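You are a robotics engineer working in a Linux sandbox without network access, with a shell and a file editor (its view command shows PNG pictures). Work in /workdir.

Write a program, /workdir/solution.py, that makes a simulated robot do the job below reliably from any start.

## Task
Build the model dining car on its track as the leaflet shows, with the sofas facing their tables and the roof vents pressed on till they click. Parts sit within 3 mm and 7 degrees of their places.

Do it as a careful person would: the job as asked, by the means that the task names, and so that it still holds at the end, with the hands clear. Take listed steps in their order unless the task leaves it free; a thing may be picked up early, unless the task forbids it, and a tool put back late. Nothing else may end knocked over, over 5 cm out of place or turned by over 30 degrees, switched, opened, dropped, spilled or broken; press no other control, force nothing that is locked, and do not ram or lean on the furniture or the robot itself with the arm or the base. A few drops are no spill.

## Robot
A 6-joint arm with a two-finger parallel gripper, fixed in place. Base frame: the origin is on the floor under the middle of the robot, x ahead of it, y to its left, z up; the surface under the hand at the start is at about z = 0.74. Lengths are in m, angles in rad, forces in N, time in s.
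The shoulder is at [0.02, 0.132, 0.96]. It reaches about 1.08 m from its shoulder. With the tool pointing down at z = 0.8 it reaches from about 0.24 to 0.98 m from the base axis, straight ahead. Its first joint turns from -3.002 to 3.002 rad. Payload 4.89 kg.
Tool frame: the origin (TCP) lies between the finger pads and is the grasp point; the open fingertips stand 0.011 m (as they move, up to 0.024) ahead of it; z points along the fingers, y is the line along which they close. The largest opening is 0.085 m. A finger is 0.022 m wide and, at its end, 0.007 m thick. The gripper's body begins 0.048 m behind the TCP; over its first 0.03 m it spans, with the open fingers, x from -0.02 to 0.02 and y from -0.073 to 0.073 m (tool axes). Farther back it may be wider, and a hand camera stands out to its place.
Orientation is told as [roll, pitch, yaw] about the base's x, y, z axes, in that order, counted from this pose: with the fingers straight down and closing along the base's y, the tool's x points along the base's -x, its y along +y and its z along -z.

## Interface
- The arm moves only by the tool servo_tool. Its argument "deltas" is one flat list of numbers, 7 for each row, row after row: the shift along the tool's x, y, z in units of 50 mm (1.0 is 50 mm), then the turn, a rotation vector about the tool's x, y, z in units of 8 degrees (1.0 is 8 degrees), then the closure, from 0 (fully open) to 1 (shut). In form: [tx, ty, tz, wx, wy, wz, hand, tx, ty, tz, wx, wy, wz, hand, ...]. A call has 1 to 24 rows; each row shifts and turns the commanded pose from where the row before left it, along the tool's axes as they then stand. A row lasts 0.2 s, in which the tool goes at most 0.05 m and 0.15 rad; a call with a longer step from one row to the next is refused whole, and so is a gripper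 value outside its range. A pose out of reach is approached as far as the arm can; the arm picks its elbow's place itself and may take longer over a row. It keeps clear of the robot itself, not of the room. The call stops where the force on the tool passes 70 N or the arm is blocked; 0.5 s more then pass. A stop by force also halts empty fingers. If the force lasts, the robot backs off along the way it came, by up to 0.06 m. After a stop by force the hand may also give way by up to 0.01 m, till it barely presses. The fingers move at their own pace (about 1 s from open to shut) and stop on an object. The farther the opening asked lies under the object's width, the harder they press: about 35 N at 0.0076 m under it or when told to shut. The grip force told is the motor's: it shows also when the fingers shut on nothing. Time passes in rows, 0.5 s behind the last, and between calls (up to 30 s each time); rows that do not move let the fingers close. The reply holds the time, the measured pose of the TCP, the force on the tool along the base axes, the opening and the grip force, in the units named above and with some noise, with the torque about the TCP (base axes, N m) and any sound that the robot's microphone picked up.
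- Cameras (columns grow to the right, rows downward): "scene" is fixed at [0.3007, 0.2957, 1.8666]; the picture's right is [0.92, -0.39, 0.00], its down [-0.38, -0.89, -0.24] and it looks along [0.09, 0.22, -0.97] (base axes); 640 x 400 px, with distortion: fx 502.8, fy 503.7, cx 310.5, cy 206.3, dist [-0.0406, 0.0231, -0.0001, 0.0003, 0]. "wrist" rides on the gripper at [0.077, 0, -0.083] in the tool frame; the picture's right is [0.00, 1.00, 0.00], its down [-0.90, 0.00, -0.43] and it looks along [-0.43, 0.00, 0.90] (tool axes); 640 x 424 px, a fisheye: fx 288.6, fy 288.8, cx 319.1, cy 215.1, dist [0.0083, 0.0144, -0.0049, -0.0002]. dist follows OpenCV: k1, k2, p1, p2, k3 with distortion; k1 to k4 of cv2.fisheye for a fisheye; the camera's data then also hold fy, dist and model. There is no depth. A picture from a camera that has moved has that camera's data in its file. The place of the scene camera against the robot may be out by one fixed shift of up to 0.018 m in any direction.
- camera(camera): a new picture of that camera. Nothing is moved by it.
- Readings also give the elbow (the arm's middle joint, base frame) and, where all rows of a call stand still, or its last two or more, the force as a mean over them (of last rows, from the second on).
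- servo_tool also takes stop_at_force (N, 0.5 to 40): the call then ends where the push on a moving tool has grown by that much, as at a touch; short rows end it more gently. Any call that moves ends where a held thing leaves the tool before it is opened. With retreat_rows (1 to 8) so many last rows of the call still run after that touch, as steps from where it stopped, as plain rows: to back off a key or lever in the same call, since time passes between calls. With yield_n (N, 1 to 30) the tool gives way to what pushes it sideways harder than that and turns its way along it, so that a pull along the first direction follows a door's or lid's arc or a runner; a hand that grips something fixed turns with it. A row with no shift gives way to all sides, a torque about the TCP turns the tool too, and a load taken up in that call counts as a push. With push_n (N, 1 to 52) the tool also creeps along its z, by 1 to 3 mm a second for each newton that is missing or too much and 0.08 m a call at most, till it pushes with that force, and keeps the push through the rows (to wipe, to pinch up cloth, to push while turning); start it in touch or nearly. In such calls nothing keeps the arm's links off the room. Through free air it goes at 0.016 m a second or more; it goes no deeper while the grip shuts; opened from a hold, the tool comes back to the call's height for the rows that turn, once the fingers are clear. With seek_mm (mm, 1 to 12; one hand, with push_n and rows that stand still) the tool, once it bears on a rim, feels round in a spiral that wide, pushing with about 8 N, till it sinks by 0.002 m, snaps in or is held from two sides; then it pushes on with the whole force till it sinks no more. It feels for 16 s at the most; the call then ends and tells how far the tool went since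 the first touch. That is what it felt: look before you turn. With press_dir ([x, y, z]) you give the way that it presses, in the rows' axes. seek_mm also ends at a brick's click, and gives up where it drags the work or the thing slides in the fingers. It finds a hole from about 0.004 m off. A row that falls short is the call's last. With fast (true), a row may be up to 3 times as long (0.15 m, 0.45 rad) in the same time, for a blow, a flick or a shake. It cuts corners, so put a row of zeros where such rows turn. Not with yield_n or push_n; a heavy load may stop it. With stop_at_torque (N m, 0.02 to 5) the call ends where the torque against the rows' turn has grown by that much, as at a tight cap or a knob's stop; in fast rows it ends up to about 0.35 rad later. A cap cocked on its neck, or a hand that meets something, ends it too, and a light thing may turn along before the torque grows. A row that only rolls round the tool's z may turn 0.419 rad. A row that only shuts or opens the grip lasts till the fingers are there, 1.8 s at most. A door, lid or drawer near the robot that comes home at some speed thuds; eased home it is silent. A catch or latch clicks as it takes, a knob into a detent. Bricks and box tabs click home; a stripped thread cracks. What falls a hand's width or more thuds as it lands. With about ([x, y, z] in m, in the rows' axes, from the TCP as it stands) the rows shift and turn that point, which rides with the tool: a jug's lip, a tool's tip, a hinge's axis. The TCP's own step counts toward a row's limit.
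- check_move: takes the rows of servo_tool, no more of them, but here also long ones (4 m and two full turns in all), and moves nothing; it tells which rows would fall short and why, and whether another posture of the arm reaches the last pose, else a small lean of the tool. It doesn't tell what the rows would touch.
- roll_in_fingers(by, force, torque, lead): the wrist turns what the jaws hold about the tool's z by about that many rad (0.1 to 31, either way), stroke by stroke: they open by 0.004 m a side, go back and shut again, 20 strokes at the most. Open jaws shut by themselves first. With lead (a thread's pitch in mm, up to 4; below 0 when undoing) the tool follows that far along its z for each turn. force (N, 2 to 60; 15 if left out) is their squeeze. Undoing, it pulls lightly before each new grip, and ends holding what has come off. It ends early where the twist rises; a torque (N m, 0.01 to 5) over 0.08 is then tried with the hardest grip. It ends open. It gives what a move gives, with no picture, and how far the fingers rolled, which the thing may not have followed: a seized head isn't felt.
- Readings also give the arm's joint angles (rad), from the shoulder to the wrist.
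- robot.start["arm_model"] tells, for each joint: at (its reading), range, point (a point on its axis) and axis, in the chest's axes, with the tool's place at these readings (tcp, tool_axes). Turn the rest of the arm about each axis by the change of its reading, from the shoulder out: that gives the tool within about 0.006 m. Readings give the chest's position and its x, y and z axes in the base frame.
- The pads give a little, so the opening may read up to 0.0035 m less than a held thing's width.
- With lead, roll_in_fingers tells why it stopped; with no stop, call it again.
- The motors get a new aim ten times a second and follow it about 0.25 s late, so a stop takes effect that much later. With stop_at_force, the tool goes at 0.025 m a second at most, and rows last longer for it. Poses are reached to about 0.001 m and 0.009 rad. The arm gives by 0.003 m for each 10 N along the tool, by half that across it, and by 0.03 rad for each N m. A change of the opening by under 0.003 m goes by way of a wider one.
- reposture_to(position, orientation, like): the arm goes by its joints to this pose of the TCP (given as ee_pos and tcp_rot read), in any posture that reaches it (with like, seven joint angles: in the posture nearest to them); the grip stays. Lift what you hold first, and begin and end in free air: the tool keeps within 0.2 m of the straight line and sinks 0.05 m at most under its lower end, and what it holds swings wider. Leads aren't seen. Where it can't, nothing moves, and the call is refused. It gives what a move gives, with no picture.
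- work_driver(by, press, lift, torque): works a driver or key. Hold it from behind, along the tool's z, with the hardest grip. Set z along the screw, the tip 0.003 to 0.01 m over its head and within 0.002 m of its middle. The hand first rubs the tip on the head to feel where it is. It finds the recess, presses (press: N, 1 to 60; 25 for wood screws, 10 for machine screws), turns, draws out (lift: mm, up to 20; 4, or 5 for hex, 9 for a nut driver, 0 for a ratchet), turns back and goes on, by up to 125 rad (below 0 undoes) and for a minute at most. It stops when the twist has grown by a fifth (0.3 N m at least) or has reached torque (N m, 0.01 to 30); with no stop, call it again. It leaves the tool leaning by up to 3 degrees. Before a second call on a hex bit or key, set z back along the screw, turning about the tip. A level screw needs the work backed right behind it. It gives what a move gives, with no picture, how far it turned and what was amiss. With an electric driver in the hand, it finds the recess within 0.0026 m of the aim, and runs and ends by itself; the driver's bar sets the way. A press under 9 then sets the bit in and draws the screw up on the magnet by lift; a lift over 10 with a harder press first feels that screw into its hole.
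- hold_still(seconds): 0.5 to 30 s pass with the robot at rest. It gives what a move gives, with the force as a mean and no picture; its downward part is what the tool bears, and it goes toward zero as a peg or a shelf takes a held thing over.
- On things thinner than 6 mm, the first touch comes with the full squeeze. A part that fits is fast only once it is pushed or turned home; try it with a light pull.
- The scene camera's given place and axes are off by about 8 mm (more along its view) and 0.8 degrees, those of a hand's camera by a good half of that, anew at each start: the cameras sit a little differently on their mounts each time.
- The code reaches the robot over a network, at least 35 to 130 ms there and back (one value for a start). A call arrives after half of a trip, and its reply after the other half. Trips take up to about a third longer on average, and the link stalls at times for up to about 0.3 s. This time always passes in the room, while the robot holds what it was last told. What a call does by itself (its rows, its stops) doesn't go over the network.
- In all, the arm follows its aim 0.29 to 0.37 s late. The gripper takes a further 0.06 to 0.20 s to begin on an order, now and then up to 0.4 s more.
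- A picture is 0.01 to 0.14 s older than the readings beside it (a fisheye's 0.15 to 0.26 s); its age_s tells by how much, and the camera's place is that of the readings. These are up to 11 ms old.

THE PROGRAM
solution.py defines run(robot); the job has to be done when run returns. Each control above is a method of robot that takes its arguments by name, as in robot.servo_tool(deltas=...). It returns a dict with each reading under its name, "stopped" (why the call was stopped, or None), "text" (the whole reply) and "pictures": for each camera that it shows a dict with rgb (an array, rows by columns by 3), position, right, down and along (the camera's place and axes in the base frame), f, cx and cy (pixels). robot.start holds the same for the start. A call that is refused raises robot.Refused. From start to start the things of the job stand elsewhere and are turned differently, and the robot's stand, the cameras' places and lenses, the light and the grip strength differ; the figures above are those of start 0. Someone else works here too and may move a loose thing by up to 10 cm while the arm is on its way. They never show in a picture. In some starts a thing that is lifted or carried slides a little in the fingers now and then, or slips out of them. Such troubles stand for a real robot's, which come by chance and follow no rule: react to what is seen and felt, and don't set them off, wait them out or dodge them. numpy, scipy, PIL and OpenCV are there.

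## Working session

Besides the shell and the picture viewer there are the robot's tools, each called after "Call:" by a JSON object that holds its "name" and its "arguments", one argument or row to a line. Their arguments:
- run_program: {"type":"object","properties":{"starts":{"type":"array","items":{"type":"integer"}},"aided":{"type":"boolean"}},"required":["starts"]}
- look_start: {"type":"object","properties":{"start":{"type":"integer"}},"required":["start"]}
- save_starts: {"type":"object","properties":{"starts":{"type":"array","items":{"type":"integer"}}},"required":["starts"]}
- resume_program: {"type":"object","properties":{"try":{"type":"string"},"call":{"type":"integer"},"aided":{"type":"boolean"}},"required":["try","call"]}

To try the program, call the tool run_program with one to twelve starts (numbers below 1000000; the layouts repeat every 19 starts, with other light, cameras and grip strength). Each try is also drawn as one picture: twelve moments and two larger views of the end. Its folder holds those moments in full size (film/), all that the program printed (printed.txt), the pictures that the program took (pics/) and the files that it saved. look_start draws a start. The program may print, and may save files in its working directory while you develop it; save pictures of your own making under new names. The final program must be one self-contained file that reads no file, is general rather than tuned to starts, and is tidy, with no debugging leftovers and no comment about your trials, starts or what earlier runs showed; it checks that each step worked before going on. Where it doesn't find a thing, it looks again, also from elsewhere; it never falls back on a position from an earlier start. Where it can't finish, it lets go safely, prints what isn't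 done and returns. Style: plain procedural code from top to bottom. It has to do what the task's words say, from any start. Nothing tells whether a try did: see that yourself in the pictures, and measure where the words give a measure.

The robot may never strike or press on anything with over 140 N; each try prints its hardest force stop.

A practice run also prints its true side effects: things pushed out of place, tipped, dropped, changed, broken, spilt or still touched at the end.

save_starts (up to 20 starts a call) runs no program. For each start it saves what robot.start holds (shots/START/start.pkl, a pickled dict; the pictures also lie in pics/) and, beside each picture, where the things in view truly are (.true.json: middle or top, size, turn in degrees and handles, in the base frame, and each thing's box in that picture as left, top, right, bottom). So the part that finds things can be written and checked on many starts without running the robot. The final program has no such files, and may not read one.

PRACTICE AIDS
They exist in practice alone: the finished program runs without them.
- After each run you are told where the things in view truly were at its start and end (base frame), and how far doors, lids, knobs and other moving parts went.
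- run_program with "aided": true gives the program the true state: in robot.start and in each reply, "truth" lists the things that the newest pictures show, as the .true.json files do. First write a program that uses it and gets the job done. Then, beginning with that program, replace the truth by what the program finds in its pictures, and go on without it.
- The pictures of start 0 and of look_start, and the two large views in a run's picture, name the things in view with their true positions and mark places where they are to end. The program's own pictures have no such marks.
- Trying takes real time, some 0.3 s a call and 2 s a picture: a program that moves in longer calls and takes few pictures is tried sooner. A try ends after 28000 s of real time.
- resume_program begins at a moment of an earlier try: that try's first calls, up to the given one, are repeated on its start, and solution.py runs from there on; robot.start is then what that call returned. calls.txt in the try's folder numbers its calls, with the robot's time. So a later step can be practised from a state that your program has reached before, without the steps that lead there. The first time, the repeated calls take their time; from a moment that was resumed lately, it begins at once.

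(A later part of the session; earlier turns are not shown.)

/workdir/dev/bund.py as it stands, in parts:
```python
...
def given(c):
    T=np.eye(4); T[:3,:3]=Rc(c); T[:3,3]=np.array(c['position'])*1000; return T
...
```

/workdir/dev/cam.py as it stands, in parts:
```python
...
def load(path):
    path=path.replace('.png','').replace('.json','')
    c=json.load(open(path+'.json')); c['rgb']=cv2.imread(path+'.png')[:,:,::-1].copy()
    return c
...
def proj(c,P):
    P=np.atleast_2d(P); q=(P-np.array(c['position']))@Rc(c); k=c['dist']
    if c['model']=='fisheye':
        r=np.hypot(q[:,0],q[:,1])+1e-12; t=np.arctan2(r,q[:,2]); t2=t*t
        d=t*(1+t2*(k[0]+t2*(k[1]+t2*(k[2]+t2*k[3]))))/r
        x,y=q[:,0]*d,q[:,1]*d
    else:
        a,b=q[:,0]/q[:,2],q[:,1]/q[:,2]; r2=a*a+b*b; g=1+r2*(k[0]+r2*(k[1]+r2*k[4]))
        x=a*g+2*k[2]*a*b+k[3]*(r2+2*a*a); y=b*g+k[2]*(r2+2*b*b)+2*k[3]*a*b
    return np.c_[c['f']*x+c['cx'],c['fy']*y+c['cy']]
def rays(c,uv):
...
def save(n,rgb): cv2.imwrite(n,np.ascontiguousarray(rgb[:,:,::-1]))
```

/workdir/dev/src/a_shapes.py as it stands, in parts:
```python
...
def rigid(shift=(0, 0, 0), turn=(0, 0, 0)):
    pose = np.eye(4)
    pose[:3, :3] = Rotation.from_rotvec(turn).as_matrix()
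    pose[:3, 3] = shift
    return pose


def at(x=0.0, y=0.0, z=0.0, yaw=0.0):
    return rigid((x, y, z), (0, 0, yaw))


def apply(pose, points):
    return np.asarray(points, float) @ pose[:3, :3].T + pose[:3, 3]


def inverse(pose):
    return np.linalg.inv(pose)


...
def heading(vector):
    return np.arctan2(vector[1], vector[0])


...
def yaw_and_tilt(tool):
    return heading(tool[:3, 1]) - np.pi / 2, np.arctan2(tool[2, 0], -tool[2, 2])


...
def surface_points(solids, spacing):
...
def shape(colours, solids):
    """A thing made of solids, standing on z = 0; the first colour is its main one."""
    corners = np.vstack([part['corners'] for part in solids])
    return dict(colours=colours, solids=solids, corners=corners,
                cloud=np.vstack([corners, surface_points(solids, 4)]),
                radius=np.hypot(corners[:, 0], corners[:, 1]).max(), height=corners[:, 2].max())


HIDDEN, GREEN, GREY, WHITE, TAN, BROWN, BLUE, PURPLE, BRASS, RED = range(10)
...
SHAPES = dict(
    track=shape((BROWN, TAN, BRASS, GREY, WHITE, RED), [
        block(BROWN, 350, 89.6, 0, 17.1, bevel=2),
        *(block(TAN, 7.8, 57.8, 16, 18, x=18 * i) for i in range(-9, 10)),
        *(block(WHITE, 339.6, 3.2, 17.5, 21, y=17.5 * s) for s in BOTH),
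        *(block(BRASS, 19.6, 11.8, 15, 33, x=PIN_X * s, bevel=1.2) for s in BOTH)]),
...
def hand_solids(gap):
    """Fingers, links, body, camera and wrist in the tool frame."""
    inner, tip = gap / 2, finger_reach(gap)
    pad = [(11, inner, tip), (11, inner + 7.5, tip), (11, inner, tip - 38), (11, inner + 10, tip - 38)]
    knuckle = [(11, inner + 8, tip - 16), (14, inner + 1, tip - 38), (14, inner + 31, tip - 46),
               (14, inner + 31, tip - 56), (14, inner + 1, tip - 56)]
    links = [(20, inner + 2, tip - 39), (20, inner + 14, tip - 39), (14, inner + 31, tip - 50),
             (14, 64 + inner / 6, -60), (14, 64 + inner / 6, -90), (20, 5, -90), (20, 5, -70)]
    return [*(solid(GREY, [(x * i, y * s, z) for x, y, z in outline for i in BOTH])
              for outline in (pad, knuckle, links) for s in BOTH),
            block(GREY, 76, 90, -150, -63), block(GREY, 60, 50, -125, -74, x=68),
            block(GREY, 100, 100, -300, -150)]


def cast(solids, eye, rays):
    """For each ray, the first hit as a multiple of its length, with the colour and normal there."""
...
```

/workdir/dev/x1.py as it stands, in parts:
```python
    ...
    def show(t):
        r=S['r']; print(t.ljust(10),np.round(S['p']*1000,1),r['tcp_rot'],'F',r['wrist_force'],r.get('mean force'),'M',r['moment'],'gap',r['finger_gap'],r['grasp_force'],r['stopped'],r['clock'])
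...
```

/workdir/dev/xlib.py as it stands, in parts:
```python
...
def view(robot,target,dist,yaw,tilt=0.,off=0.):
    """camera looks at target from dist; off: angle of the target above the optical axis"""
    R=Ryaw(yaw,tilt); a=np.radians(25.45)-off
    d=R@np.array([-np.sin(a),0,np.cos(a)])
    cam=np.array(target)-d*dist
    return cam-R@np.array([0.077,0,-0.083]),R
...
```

View /tmp/a.png

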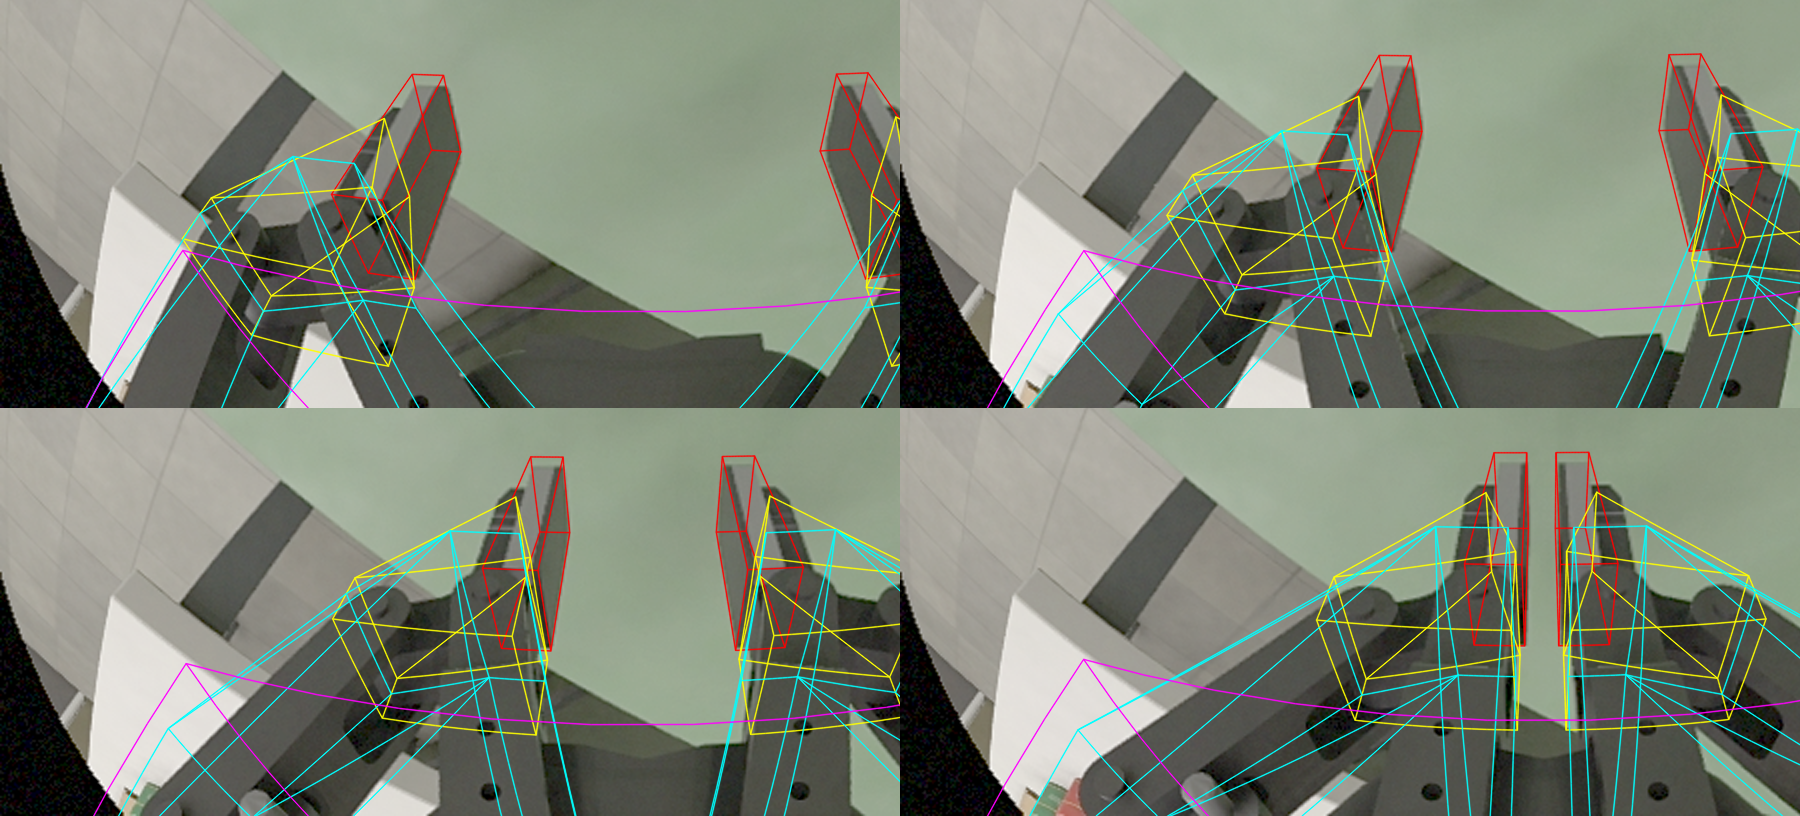

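```bash
cd /workdir/dev/src; python - <<'E'
import re
s=open('a_shapes.py').read()
s=s.replace("np.arctan2(tool[2, 0], -tool[2, 2])","np.arctan2(-tool[2, 0], -tool[2, 2])")
s=s.replace("""    return dict(colours=colours, solids=solids, corners=corners,
                cloud=np.vstack([corners, surface_points(solids, 4)]),
                radius=np.hypot(corners[:, 0], corners[:, 1]).max(), height=corners[:, 2].max())""","""    radius = np.hypot(corners[:, 0], corners[:, 1]).max()
    return dict(colours=colours, solids=solids, corners=corners, radius=radius, height=corners[:, 2].max(),
                cloud=np.vstack([corners, surface_points(solids, 3 + radius / 50)]))""")
s=s.replace("knuckle = [(11, inner + 8, tip - 16),","knuckle = [(9, inner + 12, tip - 10),")
open('a_shapes.py','w').write(s)
E
cat > /tmp/m.py <<'E'
import sys,time; sys.path.insert(0,'/workdir/dev')
t=time.time(); exec(open('/workdir/dev/src/a_shapes.py').read()); print(time.time()-t)
import pickle,bund,cam,glob,collections
from scipy.cluster.vq import kmeans2
P,_=pickle.load(open('/workdir/dev/P2.pkl','rb'))
F=bund.rigid([.12,.29,-6.45,-2.4e-3,-6.37e-3,3.44e-3])
names=dict(counter='counter',table='table',sofa='sofa',sofb='sofa',sofc='sofa',sofd='sofa',end='end',enb='end',bogie='bogie',bogib='bogie',floor='floor',track='track',roof='roof',vent='vent',venb='vent',rack='rack')
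th=[(k,at(P[n+'_x'],P[n+'_y'],740.2,np.radians(P[n+'_a']))) for n,k in names.items()]
th+=[('wall',th[-1][1]@at(0,25*s,6)) for s in (1,-1)]
pickle.dump(th,open('/workdir/dev/things0.pkl','wb'))
st=collections.defaultdict(list)
for f in sorted(glob.glob('/workdir/runs/00[45]_start0/*.pkl')):
    if 'leaf' in f or 'log' in f: continue
    c=pickle.load(open(f,'rb')); T=bund.given(c)@F
    im=cv2.GaussianBlur(c['rgb'].astype(np.float32),(0,0),0.7)+4; L=np.log(im); a=L[...,0]-L[...,1]; b=L[...,2]-L[...,1]
    g=(-(a+b)/2>0.18)&(a<-0.08)&(b<-0.1)&(im[...,1]>55); ref=np.median(L[g],axis=0); L=L-ref
    V,U=np.mgrid[0:240:3,60:580:3]; d=cam.rays(c,np.c_[U.ravel(),V.ravel()])@cam.Rc(c)@T[:3,:3].T
    best=np.full(len(d),np.inf); lab=np.zeros(len(d),int)
    for i,(k,p) in enumerate(th):
        pi=inverse(p); dd,col,_=cast(SHAPES[k]['solids'],apply(pi,T[:3,3]),d@pi[:3,:3].T); m=dd<best; best[m]=dd[m]; lab[m]=100*list(SHAPES).index(k)+col[m]+100
    lab=lab.reshape(U.shape); ok=cv2.erode(lab.astype(np.uint16),np.ones((2,2)))==cv2.dilate(lab.astype(np.uint16),np.ones((2,2)))
    q=L[V,U]; f3=np.dstack([q[...,0]-q[...,1],q[...,2]-q[...,1],q.mean(2)])
    for l in np.unique(lab):
        if l: st[l].append(f3[(lab==l)&ok])
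    st[0].append(f3[(lab==0)&ok&(abs(f3[...,1])<0.14)&(abs(f3[...,0])<.15)][::10])
cn='HIDDEN GREEN GREY WHITE TAN BROWN BLUE PURPLE BRASS RED'.split()
for l in sorted(st):
    v=np.vstack(st[l])
    if len(v)<30: continue
    c,i=kmeans2(v*[1,1,.3],4,minit='++',seed=1); n=np.bincount(i,minlength=4)/len(i); o=np.argsort(-n)
    print((list(SHAPES)[l//100-1] if l else 'bg').ljust(8),cn[l%100].ljust(6),str(len(v)).ljust(6),' '.join(f'{n[j]:.2f}:({c[j,0]:.2f},{c[j,1]:.2f},{c[j,2]/.3:.1f})' for j in o))
E
python /tmp/m.py
```

```text
2.200397253036499
bg       HIDDEN 34509  0.48:(-0.00,-0.01,-0.0) 0.36:(0.02,0.04,0.1) 0.14:(0.01,0.01,-0.3) 0.03:(0.07,-0.00,-0.8)
track    WHITE  3075   0.46:(0.25,0.21,0.2) 0.27:(0.22,0.29,0.7) 0.19:(0.32,0.14,-0.1) 0.07:(0.43,0.03,-0.8)
track    TAN    8885   0.43:(0.45,-0.04,0.3) 0.27:(0.48,-0.10,0.1) 0.17:(0.45,-0.02,-0.1) 0.14:(0.41,0.05,0.2)
track    BROWN  33379  0.35:(0.48,0.08,-0.4) 0.31:(0.53,-0.02,-0.5) 0.27:(0.39,0.17,-0.1) 0.07:(0.40,-0.20,-1.1)
track    BRASS  1494   0.40:(0.52,-0.70,-0.3) 0.28:(0.44,-0.48,0.4) 0.24:(0.66,-1.06,-0.8) 0.08:(0.49,-0.35,-0.4)
bogie    GREY   6630   0.43:(0.23,0.29,-0.6) 0.40:(0.23,0.27,-0.9) 0.09:(0.17,0.11,-0.8) 0.08:(0.09,0.05,-1.5)
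bogie    BRASS  105    0.32:(0.48,-0.68,-0.4) 0.32:(0.44,-0.42,0.2) 0.27:(0.54,-0.85,-1.4) 0.09:(0.45,-0.21,-1.5)
floor    GREY   169    0.50:(0.47,-0.20,-0.7) 0.27:(0.15,-0.02,-1.0) 0.22:(0.60,-0.44,-1.4) 0.01:(0.74,-0.79,-1.5)
floor    TAN    34050  0.66:(0.45,-0.04,0.3) 0.31:(0.47,-0.10,0.1) 0.03:(0.42,-0.37,-1.0) 0.00:(0.28,-0.11,-1.4)
floor    BROWN  1520   0.40:(0.53,-0.05,-0.5) 0.37:(0.46,0.10,-0.2) 0.15:(0.60,-0.20,-1.0) 0.09:(0.70,-0.42,-1.5)
floor    BRASS  898    0.54:(0.52,-1.09,-0.7) 0.32:(0.50,-0.83,-0.6) 0.14:(0.40,-0.42,-0.2) 0.01:(0.33,0.23,-3.0)
counter  BRASS  300    0.33:(0.49,-0.75,-0.4) 0.28:(0.90,-1.05,-1.0) 0.27:(0.46,-0.47,0.2) 0.12:(1.16,-0.55,-1.1)
counter  RED    1205   0.41:(1.33,0.04,-0.8) 0.41:(1.22,0.15,-0.4) 0.10:(1.07,-0.14,-1.2) 0.08:(0.80,-0.04,-0.7)
table    WHITE  1995   0.48:(0.23,0.23,0.7) 0.29:(0.23,0.22,0.5) 0.16:(0.22,0.19,0.0) 0.07:(0.16,0.01,-0.7)
sofa     BLUE   7812   0.42:(-0.05,0.63,-0.4) 0.31:(-0.24,0.70,-0.8) 0.14:(0.01,0.04,-0.1) 0.13:(-0.24,0.47,-1.2)
end      GREY   1670   0.41:(0.07,0.02,-1.6) 0.40:(0.10,0.12,-1.4) 0.15:(0.23,0.30,-1.1) 0.05:(0.82,0.92,-2.1)
end      PURPLE 7557   0.42:(0.71,0.79,-0.7) 0.28:(0.45,0.54,-0.0) 0.21:(0.56,0.57,-1.3) 0.08:(0.27,0.28,-0.7)
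wall     PURPLE 3163   0.51:(0.82,0.80,-0.7) 0.25:(0.69,0.69,-0.5) 0.12:(0.56,0.21,-0.4) 0.12:(0.71,0.44,-0.7)
roof     GREY   48     0.40:(0.28,0.05,-1.2) 0.33:(0.26,0.09,-0.1) 0.15:(0.01,-0.19,-1.7) 0.12:(0.20,0.00,-0.7)
roof     WHITE  17713  0.60:(0.26,0.13,0.6) 0.35:(0.27,0.17,0.8) 0.04:(0.24,0.10,0.1) 0.01:(0.27,-0.04,-0.9)
vent     BRASS  346    0.48:(0.45,-0.70,-0.3) 0.25:(0.44,-0.52,0.3) 0.18:(0.29,-1.11,-1.1) 0.09:(0.29,-0.40,-0.5)
rack     TAN    8455   0.51:(0.47,-0.06,0.1) 0.45:(0.46,-0.13,-0.3) 0.03:(0.52,0.10,-0.2) 0.02:(0.67,0.29,-0.8)
```

```bash
cd /workdir/dev/src; cat > b_vision.py <<'E'
# ---------------------------------------------------------------- pictures

# Colour, then log(red / green), log(blue / green) and log(brightness), all against the table's.
PALETTE = np.array([
    (GREEN, 0.0, 0.0, 0.0), (GREEN, 0.03, 0.0, -0.7),
    (GREY, 0.23, 0.29, -0.5), (GREY, 0.2, 0.22, -1.0), (GREY, 0.1, 0.06, -1.6),
    (WHITE, 0.25, 0.19, 0.6), (WHITE, 0.22, 0.19, 0.1),
    (TAN, 0.45, -0.05, 0.25), (TAN, 0.46, -0.13, -0.15),
    (BROWN, 0.48, 0.07, -0.45), (BROWN, 0.4, 0.16, -0.15), (BROWN, 0.45, -0.25, -1.1),
    (BLUE, -0.05, 0.63, -0.4), (BLUE, -0.24, 0.55, -1.0), (BLUE, 0.03, 0.5, 0.0),
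    (PURPLE, 0.72, 0.78, -0.7), (PURPLE, 0.45, 0.54, 0.0), (PURPLE, 0.56, 0.57, -1.3),
    (BRASS, 0.45, -0.5, 0.2), (BRASS, 0.42, -0.85, -0.6),
    (RED, 1.25, 0.1, -0.6), (RED, 0.85, 0.12, -0.1)])


def colour_labels(cell, image):
    logs = np.log(cv2.GaussianBlur(image, (0, 0), 0.7) + 4)
    tones = np.dstack([logs[..., 0] - logs[..., 1], logs[..., 2] - logs[..., 1], logs.mean(2)])
    greenish = (tones[..., 0] < -0.08) & (tones[..., 1] < -0.2) & (image[..., 1] > 55)
    if greenish.mean() > 0.03:
        cell['table tone'] = np.median(tones[greenish], axis=0)
    tones = (tones - cell['table tone']) * (1, 1, 0.3)
    samples = PALETTE[:, 1:] * (1, 1, 0.3)
    nearest = ((samples ** 2).sum(1) - 2 * tones @ samples.T).argmin(2)
    return PALETTE[nearest, 0].astype(np.uint8)


def prepare_picture(cell, shot):
    """A hand camera's picture with its colour labels; what the hand covers is HIDDEN."""
    given = at(*np.array(shot['position']) * 1000)
    given[:3, :3] = Rotation.from_matrix(np.array([shot['right'], shot['down'], shot['along']]).T).as_matrix()
    image = shot['rgb'].astype(np.float32)
    picture = dict(image=image, given=given, tool=cell['tool'], hand=hand_solids(cell['gap'])[:7],
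                   focal=np.array([shot['f'], shot['fy']]), centre=np.array([shot['cx'], shot['cy']]),
                   dist=shot['dist'], labels=colour_labels(cell, image))
    rows, columns = np.indices(image.shape[:2])
    hidden = (np.hypot(columns - shot['cx'], rows - shot['cy']) > 1.08 * shot['f']).astype(np.uint8)
    for part in picture['hand']:
        outline = np.linspace(part['ends'][:, 0], part['ends'][:, 1], 6).reshape(-1, 3)
        pixels = project(cell, picture, apply(cell['tool'], outline))
        cv2.fillConvexPoly(hidden, cv2.convexHull(pixels.astype(np.int32)), 1)
    picture['labels'][cv2.dilate(hidden, np.ones((5, 5))) > 0] = HIDDEN
    return picture


def camera_pose(cell, picture):
    return picture['given'] @ cell['camera fix']


def fisheye(picture, points):
    off_axis = np.hypot(points[:, 0], points[:, 1]) + 1e-9
    angle = np.arctan2(off_axis, points[:, 2])
    bent = angle * np.polyval([*picture['dist'][3::-1], 1], np.minimum(angle, 1.5) ** 2)
    return points[:, :2] * (bent / off_axis)[:, None] * picture['focal'] + picture['centre']


def project(cell, picture, points):
    return fisheye(picture, apply(inverse(camera_pose(cell, picture)), points))


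def plan_view(cell, picture, low, high, z, step):
    """The picture's labels on the level plane at z, between two corners."""
    x, y = np.meshgrid(np.arange(low[0], high[0], step), np.arange(low[1], high[1], step))
    pixels = project(cell, picture, np.c_[x.ravel(), y.ravel(), np.full(x.size, z)])
    return cv2.remap(picture['labels'], pixels.reshape(*x.shape, 2).astype(np.float32), None,
                     cv2.INTER_NEAREST, borderValue=HIDDEN)


# ---------------------------------------------------------------- finding things by their outlines

def match_outline(cell, picture, kind, poses, reach):
    """Slide each pose level by up to reach till its outline covers the part's colours best.

    Returns (overlap, share of table around it, pose) for each pose, the best first.
    """
    model = SHAPES[kind]
    eye = camera_pose(cell, picture)[:3, 3]
    z = apply(poses[0], model['corners'])[:, 2].min() + 10
    step = 0.5 + model['radius'] / 80
    outlines = []
    for pose in poses:
        rays = [apply(pose, part['corners']) - eye for part in model['solids']]
        outlines.append([eye[:2] + ray[:, :2] * (z - eye[2]) / np.minimum(ray[:, 2:], -30) for ray in rays])
    extent = np.vstack([points for outline in outlines for points in outline])
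    low, high = extent.min(0) - 9 * step, extent.max(0) + 9 * step
    if (high - low).max() > 700 * step:
        return []
    labels = plan_view(cell, picture, low - reach, high + reach, z, step)
    own, table, seen = (layer.astype(np.float32) for layer in
                        (np.isin(labels, model['colours']), labels == GREEN, labels != HIDDEN))
    matches = []
    for pose, outline in zip(poses, outlines):
        inside = np.zeros(((high - low) / step).astype(int)[::-1], np.float32)
        for points in outline:
            cv2.fillConvexPoly(inside, cv2.convexHull(((points - low) / step * 8).astype(np.int32)), 1, shift=3)
        ring = cv2.dilate(inside, np.ones((15, 15))) - inside
        covered, area, spill = (cv2.matchTemplate(layer, mask, cv2.TM_CCORR)
                                for layer, mask in ((own, inside), (seen, inside), (own, ring)))
        overlap = covered / (area + spill + 0.25 * (inside.sum() - area) + 1)
        row, column = np.unravel_index(overlap.argmax(), overlap.shape)
        around = np.s_[row:row + ring.shape[0], column:column + ring.shape[1]]
        on_table = (table[around] * ring).sum() / ((seen[around] * ring).sum() + 1)
        matches.append((overlap[row, column], on_table, at(column * step - reach, row * step - reach) @ pose))
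    return sorted(matches, key=lambda match: -match[0])


def colour_blobs(cell, picture, kind):
    """Where on the table the picture shows about enough of the part's main colour."""
    model = SHAPES[kind]
    eye = camera_pose(cell, picture)[:3, 3]
    span = 1.7 * (eye[2] - cell['table'])
    step = span / 300
    labels = plan_view(cell, picture, eye - span, eye + span, cell['table'] + min(model['height'] / 2, 25), step)
    mask = (labels == model['colours'][0]).astype(np.uint8)
    join = int(model['radius'] / 12 / step) * 2 + 1
    mask = cv2.morphologyEx(cv2.morphologyEx(mask, cv2.MORPH_CLOSE, np.ones((join, join))),
                            cv2.MORPH_OPEN, np.ones((join + 2, join + 2)))
    _, blobs, stats, centres = cv2.connectedComponentsWithStats(mask)
    footprint = np.prod(np.ptp(model['corners'][:, :2], axis=0)) / step ** 2
    rim = cv2.dilate(blobs.astype(np.uint16), np.ones((9, 9))) * (mask == 0)
    beside_table = (np.bincount(rim[labels == GREEN], minlength=len(stats))
                    > 0.2 * np.bincount(rim[labels != HIDDEN], minlength=len(stats)))
    sized = (stats[:, 4] > 0.25 * footprint) & (stats[:, 4] < 5 * footprint)
    return eye[:2] - span + centres[1:][(sized & beside_table)[1:]] * step


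# ---------------------------------------------------------------- measuring things by their edges

def visible_edges(solids, eye):
    """Points about 2.5 pixels apart on the edges that show from eye, their directions and weights."""
    ends, normals = (np.vstack([part[key] for part in solids]) for key in ('ends', 'normals'))
    facing = np.einsum('ekj,ej->ek', normals, eye - ends[:, 0]) > 0
    sharp = (normals[:, 0] * normals[:, 1]).sum(1) < 0.5
    ends = ends[(facing[:, 0] != facing[:, 1]) | (facing.all(1) & sharp)]
    lengths = np.linalg.norm(ends[:, 1] - ends[:, 0], axis=1)
    counts = (115 * lengths / np.linalg.norm(ends.mean(1) - eye, axis=1) + 0.7).astype(int)
    edge = np.repeat(np.arange(len(ends)), counts)
    share = (np.arange(len(edge)) - (np.cumsum(counts) - counts)[edge] + 0.5) / counts[edge]
    points = ends[edge, 0] + share[:, None] * (ends[edge, 1] - ends[edge, 0])
    along = (ends[edge, 1] - ends[edge, 0]) / lengths[edge, None]
    aside = np.cross(points - eye, along) * 0.0003
    (depth_a, colour_a, normal_a), (depth_b, colour_b, normal_b) = (
        cast(solids, eye, points - eye + aside * s) for s in BOTH)
    depth_a, depth_b = np.minimum(depth_a, 9), np.minimum(depth_b, 9)
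    plain = (colour_a == colour_b) & ((normal_a * normal_b).sum(1) > 0.6) & (abs(depth_a - depth_b) < 0.02)
    shows = (abs(np.minimum(depth_a, depth_b) - 1.003) < 0.007) & ~plain
    return points[shows], along[shows], np.where(colour_a == colour_b, 0.5, 1.0)[shows]


def unobstructed(cell, picture, thing, points):
    """Which points the hand and the other things leave in view."""
    eye = camera_pose(cell, picture)[:3, 3]
    clear = np.ones(len(points), bool)
    others = [(SHAPES[other['kind']]['solids'], other['pose']) for other in cell['things'] if other is not thing]
    for solids, pose in [(picture['hand'], picture['tool']), *others]:
        origin = apply(inverse(pose), eye)
        rays = apply(inverse(pose), points) - origin
        corners = np.vstack([part['corners'] for part in solids])
        with np.errstate(divide='ignore', invalid='ignore'):
            slabs = np.sort([(corners.min(0) - origin) / rays, (corners.max(0) - origin) / rays], axis=0)
        close = clear & (slabs[0].max(1) < np.minimum(slabs[1].min(1), 1))
        if close.any():
            clear[close] = cast(solids, origin, rays[close])[0] > 0.995
    return clear


def find_edges(cell, picture, thing, pose, reach):
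    """For points on the thing's edges, the edge that the picture shows within reach pixels."""
    eye = camera_pose(cell, picture)[:3, 3]
    points, along, weights = visible_edges(SHAPES[thing['kind']]['solids'], apply(inverse(pose), eye))
    pixels = project(cell, picture, apply(pose, points))
    use = ((pixels > 5) & (pixels < np.array(picture['labels'].shape[::-1]) - 6)).all(1)
    use &= np.linalg.norm((pixels - picture['centre']) / picture['focal'], axis=1) < 1.02
    use[use] = unobstructed(cell, picture, thing, apply(pose, points[use]))
    if use.sum() < 8:
        return None
    points, pixels, weights = points[use], pixels[use], weights[use]
    tangents = project(cell, picture, apply(pose, points + 0.05 * along[use])) - pixels
    tangents /= np.linalg.norm(tangents, axis=1, keepdims=True)
    normals = tangents[:, ::-1] * (-1, 1)
    offsets = np.arange(-reach - 1.5, reach + 1.6, 0.5)
    lines = pixels[:, None] + offsets[:, None] * normals[:, None]
    profile = sum(cv2.remap(picture['image'], (lines + s * tangents[:, None]).astype(np.float32), None,
                            cv2.INTER_CUBIC) for s in (-1, 0, 1)) / 3
    slope = np.linalg.norm(profile[:, 3:] - profile[:, :-3], axis=2)
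    offsets = offsets[1:-4] + 0.75
    before, here, after = slope[:, :-2], slope[:, 1:-1], slope[:, 2:]
    merit = ((here > before) & (here >= after)) * np.sqrt(here) * np.exp(-0.5 * (offsets / reach) ** 2)
    best = np.arange(len(points)), merit.argmax(1)
    found = offsets[best[1]] + 0.25 * (before - after)[best] / np.minimum((before + after - 2 * here)[best], -1e-3)
    strength = np.clip((here[best] - 4) / 20, 0, 1) * (merit[best] > 0)
    return dict(picture=picture, points=points, normals=normals, weights=weights * strength,
                targets=pixels + np.clip(found, -2 * reach, 2 * reach)[:, None] * normals)


def edge_errors(cell, edges, pose, frame):
    """Pixel errors, and how they change as the thing moves in frame and as the camera fix does."""
    picture = edges['picture']
    camera = camera_pose(cell, picture)
    seen = apply(inverse(camera) @ pose, edges['points'])
    errors, *nudged = (((fisheye(picture, seen + nudge) - edges['targets']) * edges['normals']).sum(1)
                       for nudge in np.vstack([np.zeros(3), 0.01 * np.eye(3)]))
    gradient = (np.array(nudged) - errors).T / 0.01
    framed = gradient @ camera[:3, :3].T @ frame[:3, :3]
    levers = apply(inverse(frame) @ pose, edges['points'])
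    return errors, np.hstack([framed, np.cross(levers, framed), -gradient, -np.cross(seen, gradient)])


def adjust_pose(cell, edge_sets, pose, frame, spread, moved, scale):
    """Move the pose, and with twelve spreads the camera fix too, onto the edges found."""
    stiffness = 1 / (np.array(spread) + 1e-7) ** 2
    strength = np.concatenate([edges['weights'] for edges in edge_sets])
    for _ in range(2):
        errors, slopes = map(np.concatenate, zip(*(edge_errors(cell, edges, pose, frame) for edges in edge_sets)))
        slopes, change = slopes[:, :len(spread)], np.zeros(len(spread))
        for widen in (4, 2, 1, 1, 1):
            weighted = slopes.T * strength / (1 + ((errors + slopes @ change) / (scale * widen)) ** 2)
            change = -np.linalg.solve(weighted @ slopes + np.diag(stiffness), weighted @ errors + stiffness * moved)
        pose = frame @ rigid(change[:3], change[3:6]) @ inverse(frame) @ pose
        if len(spread) > 6:
            cell['camera fix'] = cell['camera fix'] @ rigid(change[6:9], change[9:])
        moved = moved + change
    on_edge = np.minimum(4 * strength, 1) * (abs(errors + slopes @ change) < 0.7)
    return pose, moved, on_edge.mean()


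def fit_edges(cell, pictures, thing, spread, reaches=(3, 2, 1.5), frame=None):
    """The thing's pose that fits its edges best, and the share of its edges that then show.

    spread tells how far it may shift and turn along the axes of frame; these are the
    base's axes at the thing's own origin unless given.
    """
    pose, moved, quality = thing['pose'], np.zeros(len(spread)), 0.0
    frame = at(*pose[:3, 3]) if frame is None else frame
    for reach in reaches:
        edge_sets = [edges for picture in pictures if (edges := find_edges(cell, picture, thing, pose, reach))]
        if not edge_sets:
            return thing['pose'], 0.0
        pose, moved, quality = adjust_pose(cell, edge_sets, pose, frame, spread, moved, max(0.3, reach / 5))
    return pose, quality


LEVEL = (5, 5, 0, 0, 0, 0.2)
FREE = (5, 5, 5, 0.03, 0.03, 0.1)


def detect(cell, picture, kind):
    """Things of this kind that stand on the table in the picture."""
    model, found = SHAPES[kind], []
    symmetry = dict(vent=0.1, sofa=2 * np.pi, end=2 * np.pi, leaflet=2 * np.pi).get(kind, np.pi)
    for x, y in colour_blobs(cell, picture, kind):
        poses = [at(x, y, cell['table'], yaw) for yaw in np.arange(0, symmetry, np.pi / 12)]
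        matches = match_outline(cell, picture, kind, poses, 0.4 * model['radius'] + 4)
        if not matches or matches[0][0] < 0.4:
            continue
        options = []
        for overlap, _, pose in matches[:3]:
            if overlap > 0.85 * matches[0][0]:
                poses = [pose @ at(yaw=turn) for turn in np.radians([-6, -3, 0, 3, 6])]
                for overlap, on_table, pose in match_outline(cell, picture, kind, poses, 4 + model['radius'] / 10)[:1]:
                    thing = dict(kind=kind, pose=pose, overlap=overlap, on_table=on_table)
                    thing['pose'], thing['quality'] = fit_edges(cell, [picture], thing, LEVEL, (4, 2.5, 1.5))
                    options.append(thing)
        found += sorted(options, key=lambda thing: -thing['overlap'] - thing['quality'])[:1]
    return found


E
cat > ../off.py <<'E'
# offline helpers: loads the program's source into this namespace
import sys,time,glob,pickle,json; sys.path.insert(0,'/workdir/dev')
for _f in sorted(glob.glob('/workdir/dev/src/[a-y]*.py')): exec(compile(open(_f).read(),_f,'exec'))
import cam
np.set_printoptions(precision=2,suppress=True,linewidth=200)
FIX0=rigid((.12,.29,-6.45),(-2.4e-3,-6.37e-3,3.44e-3))
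def toolof(r):
    t=at(*np.array(r['ee_pos'])*1000); t[:3,:3]=Rotation.from_euler('xyz',r['tcp_rot']).as_matrix()@np.diag([-1,1,-1]); return t
def newcell(r,fix=np.eye(4),gap=85): return {'tool':toolof(r),'gap':gap,'camera fix':fix,'table':740.,'things':[],'table tone':np.array([-.2,-.35,4.4])}
COL=np.array([(0,0,0),(0,110,0),(90,90,90),(255,255,255),(230,190,130),(120,60,20),(0,60,255),(200,0,255),(255,230,0),(255,0,0)],np.uint8)
def draw(cell,pic,things,z=1,im=None,col=(0,255,255)):
    if im is None: im=cv2.resize((255*(pic['image']/255.)**.65).astype(np.uint8),None,fx=z,fy=z,interpolation=cv2.INTER_CUBIC)
    for t in things:
        p,_,_=visible_edges(SHAPES[t['kind']]['solids'],apply(inverse(t['pose']),camera_pose(cell,pic)[:3,3]))
        for u in (project(cell,pic,apply(t['pose'],p))+.5)*z-.5: cv2.circle(im,(int(u[0]*16),int(u[1]*16)),8+2*z,col,-1,cv2.LINE_AA,4)
    return im
def grid(n,a,k=3):
    a=a+[a[0]*0]*(-len(a)%k); cam.save(n,np.vstack([np.hstack(a[i:i+k]) for i in range(0,len(a),k)]))
def xya(p): return np.array([p[0,3],p[1,3],p[2,3],np.degrees(heading(p[:3,0]))])
KIND={'bogie':'bogie','carriage floor':'floor','model sofa':'sofa','model table':'table','model counter':'counter','carriage end':'end','window wall':'wall','carriage roof':'roof','roof vent':'vent'}
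E
cat > /tmp/m.py <<'E'
exec(open('/workdir/dev/off.py').read())
ims=[]
for s in (22,29,30,35):
    d=pickle.load(open(f'/workdir/shots/{s}/start.pkl','rb')); cell=newcell(d); t=time.time(); pic=prepare_picture(cell,d['pictures']['wrist']); print(s,'prep',time.time()-t)
    all_=[]
    for kind in SHAPES:
        if kind in('wall',): continue
        t=time.time(); f=detect(cell,pic,kind); all_+=f
        print(' ',kind,len(colour_blobs(cell,pic,kind)),'%.2fs'%(time.time()-t),[(xya(x['pose']).round().tolist(),'%.2f %.2f %.2f'%(x['overlap'],x['on_table'],x['quality'])) for x in f])
    ims+=[draw(cell,pic,all_),COL[pic['labels']]]
grid('/tmp/a.png',ims,2)
E
python /tmp/m.py
```

```text
22 prep 0.32769179344177246
  track 1 0.55s [([665.0, 149.0, 740.0, 91.0], '0.89 0.90 0.85')]
  bogie 3 0.89s [([1000.0, -531.0, 740.0, 127.0], '0.79 0.68 0.08'), ([526.0, -98.0, 740.0, 147.0], '0.81 0.91 0.80'), ([600.0, 466.0, 740.0, 18.0], '0.74 1.00 0.86')]
  floor 3 1.30s [([556.0, 138.0, 740.0, 85.0], '0.95 0.98 0.89'), ([807.0, 435.0, 740.0, 91.0], '0.60 0.70 0.59'), ([807.0, 434.0, 740.0, 91.0], '0.60 0.69 0.59')]
  counter 1 0.35s [([571.0, 616.0, 740.0, 94.0], '0.88 0.81 0.94')]
  table 3 0.72s [([984.0, -643.0, 740.0, 99.0], '0.66 0.19 0.36'), ([701.0, 409.0, 740.0, 39.0], '0.91 0.95 0.91'), ([501.0, 610.0, 740.0, 90.0], '0.91 0.94 0.00')]
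  sofa 4 1.21s [([542.0, -305.0, 740.0, -92.0], '0.82 0.95 0.77'), ([499.0, -231.0, 740.0, 77.0], '0.84 0.97 0.96'), ([491.0, 479.0, 740.0, 151.0], '0.83 0.98 0.87'), ([652.0, 623.0, 740.0, 85.0], '0.84 1.00 0.88')]
  end 2 0.86s [([556.0, -200.0, 740.0, 165.0], '0.89 0.83 0.91'), ([712.0, -142.0, 740.0, -172.0], '0.92 0.92 0.88')]
  roof 3 0.86s [([538.0, -538.0, 740.0, 1.0], '0.56 0.48 0.55'), ([424.0, 46.0, 740.0, 90.0], '0.76 0.69 0.53'), ([762.0, 91.0, 740.0, 92.0], '0.93 0.84 0.58')]
  vent 2 0.25s [([671.0, -243.0, 740.0, -0.0], '0.67 0.99 0.59'), ([797.0, -124.0, 740.0, -6.0], '0.78 0.96 0.44')]
  rack 2 0.58s [([663.0, 116.0, 740.0, 91.0], '0.87 0.81 0.60'), ([541.0, 131.0, 740.0, 85.0], '0.64 0.89 0.49')]
  leaflet 4 5.77s [([818.0, -597.0, 740.0, -70.0], '0.50 0.48 0.08'), ([322.0, -219.0, 740.0, -81.0], '0.58 0.75 0.11'), ([994.0, 71.0, 740.0, 89.0], '0.51 0.97 0.45')]
29 prep 0.2641749382019043
  track 1 0.73s [([395.0, 402.0, 740.0, 135.0], '0.82 0.92 0.86')]
  bogie 1 0.44s [([149.0, 448.0, 740.0, 127.0], '0.80 0.95 0.87')]
  floor 2 0.93s [([342.0, 306.0, 740.0, 130.0], '0.90 0.89 0.88'), ([218.0, 742.0, 740.0, 139.0], '0.55 0.60 0.34')]
  counter 1 0.38s [([58.0, 578.0, 740.0, 135.0], '0.76 0.73 0.76')]
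  table 2 0.55s [([294.0, 242.0, 740.0, 51.0], '0.76 0.83 0.87'), ([157.0, 586.0, 740.0, 78.0], '0.87 0.85 1.00')]
  sofa 2 0.60s [([54.0, 494.0, 740.0, -179.0], '0.90 0.91 0.98'), ([116.0, 645.0, 740.0, -99.0], '0.93 0.97 0.90')]
  end 2 0.55s []
  roof 3 0.95s [([438.0, 517.0, 740.0, 134.0], '0.93 0.92 0.53'), ([634.0, 694.0, 740.0, 90.0], '0.68 0.00 0.45'), ([436.0, 1151.0, 740.0, 135.0], '0.69 0.45 0.45')]
  vent 2 0.32s [([441.0, 113.0, 740.0, -0.0], '0.45 0.98 0.82'), ([574.0, 377.0, 740.0, 1.0], '0.52 0.96 0.23')]
  rack 2 0.64s [([349.0, 318.0, 740.0, 130.0], '0.63 0.61 0.73'), ([231.0, 749.0, 740.0, 138.0], '0.94 0.81 0.68')]
  leaflet 3 4.41s [([362.0, -51.0, 740.0, -13.0], '0.82 0.20 0.13'), ([576.0, 607.0, 740.0, 34.0], '0.63 0.45 0.26'), ([483.0, 1268.0, 740.0, 133.0], '0.67 0.89 0.60')]
30 prep 0.2507193088531494
  track 1 0.62s [([364.0, 436.0, 740.0, 135.0], '0.93 0.97 0.73')]
  bogie 2 0.64s [([427.0, 195.0, 740.0, 123.0], '0.79 0.91 0.72'), ([218.0, 240.0, 740.0, 45.0], '0.64 0.35 0.22')]
  floor 2 0.93s [([251.0, 409.0, 740.0, 132.0], '0.79 0.97 0.69'), ([214.0, 758.0, 740.0, 127.0], '0.53 0.51 0.26')]
  counter 0 0.16s []
  table 4 0.86s [([706.0, -142.0, 740.0, 141.0], '0.65 0.26 0.42'), ([749.0, -101.0, 740.0, 154.0], '0.72 0.28 0.26'), ([386.0, 791.0, 740.0, 159.0], '0.89 0.89 0.89')]
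  sofa 1 0.48s [([616.0, 83.0, 740.0, -113.0], '0.74 0.96 0.59')]
  end 3 0.95s [([516.0, 146.0, 740.0, 148.0], '0.84 0.89 0.80')]
  roof 5 1.37s [([351.0, 109.0, 740.0, 135.0], '0.66 0.41 0.46'), ([518.0, 463.0, 740.0, 130.0], '0.95 1.00 0.43'), ([742.0, 574.0, 740.0, 26.0], '0.58 0.28 0.31'), ([647.0, 795.0, 740.0, 62.0], '0.63 0.00 0.27')]
  vent 2 0.24s [([496.0, 64.0, 740.0, -6.0], '0.54 0.98 0.95'), ([469.0, 94.0, 740.0, 0.0], '0.58 0.99 0.85')]
  rack 2 0.70s [([385.0, 415.0, 740.0, 135.0], '0.78 0.80 0.80'), ([223.0, 754.0, 740.0, 132.0], '0.79 0.95 0.57')]
  leaflet 3 6.20s [([636.0, 815.0, 740.0, 84.0], '0.51 0.32 0.18'), ([560.0, 653.0, 740.0, 99.0], '0.58 0.65 0.11')]
35 prep 0.2246086597442627
  track 1 0.65s [([554.0, 97.0, 740.0, 90.0], '0.91 0.89 0.63')]
  bogie 3 0.84s [([646.0, -596.0, 740.0, 0.0], '0.78 0.24 0.00'), ([927.0, -582.0, 740.0, -2.0], '0.80 0.65 0.13'), ([491.0, 446.0, 740.0, 83.0], '0.83 1.00 0.94')]
  floor 1 0.49s [([448.0, 74.0, 740.0, 95.0], '0.94 0.92 0.49')]
  counter 1 0.31s [([422.0, 541.0, 740.0, -1.0], '0.89 0.80 0.80')]
  table 5 0.98s [([594.0, -590.0, 740.0, 84.0], '0.68 0.36 0.00'), ([413.0, -253.0, 740.0, -16.0], '0.68 0.50 0.54'), ([365.0, 71.0, 740.0, 54.0], '0.88 0.87 1.00'), ([329.0, 372.0, 740.0, 180.0], '0.73 0.48 0.77'), ([433.0, 357.0, 740.0, 16.0], '0.88 0.88 0.89')]
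  sofa 4 1.08s [([564.0, -323.0, 740.0, 129.0], '0.91 0.95 0.97'), ([417.0, -139.0, 740.0, -111.0], '0.88 0.94 0.55'), ([375.0, 271.0, 740.0, 140.0], '0.92 0.98 0.94'), ([493.0, 348.0, 740.0, -66.0], '0.94 0.99 1.00')]
  end 4 1.32s [([472.0, -338.0, 740.0, -154.0], '0.82 0.80 0.79'), ([630.0, -231.0, 740.0, 6.0], '0.89 0.83 0.90')]
  roof 2 0.50s [([307.0, -198.0, 740.0, 90.0], '0.69 0.98 1.00'), ([651.0, 56.0, 740.0, 90.0], '0.94 0.88 0.53')]
  vent 2 0.24s [([600.0, -158.0, 740.0, -1.0], '0.76 0.99 0.81'), ([690.0, -146.0, 740.0, -0.0], '0.74 0.97 0.73')]
  rack 1 0.44s [([434.0, 78.0, 740.0, 95.0], '0.64 0.83 0.52')]
  leaflet 2 2.96s [([1029.0, -10.0, 740.0, 144.0], '0.55 0.20 0.21')]
```

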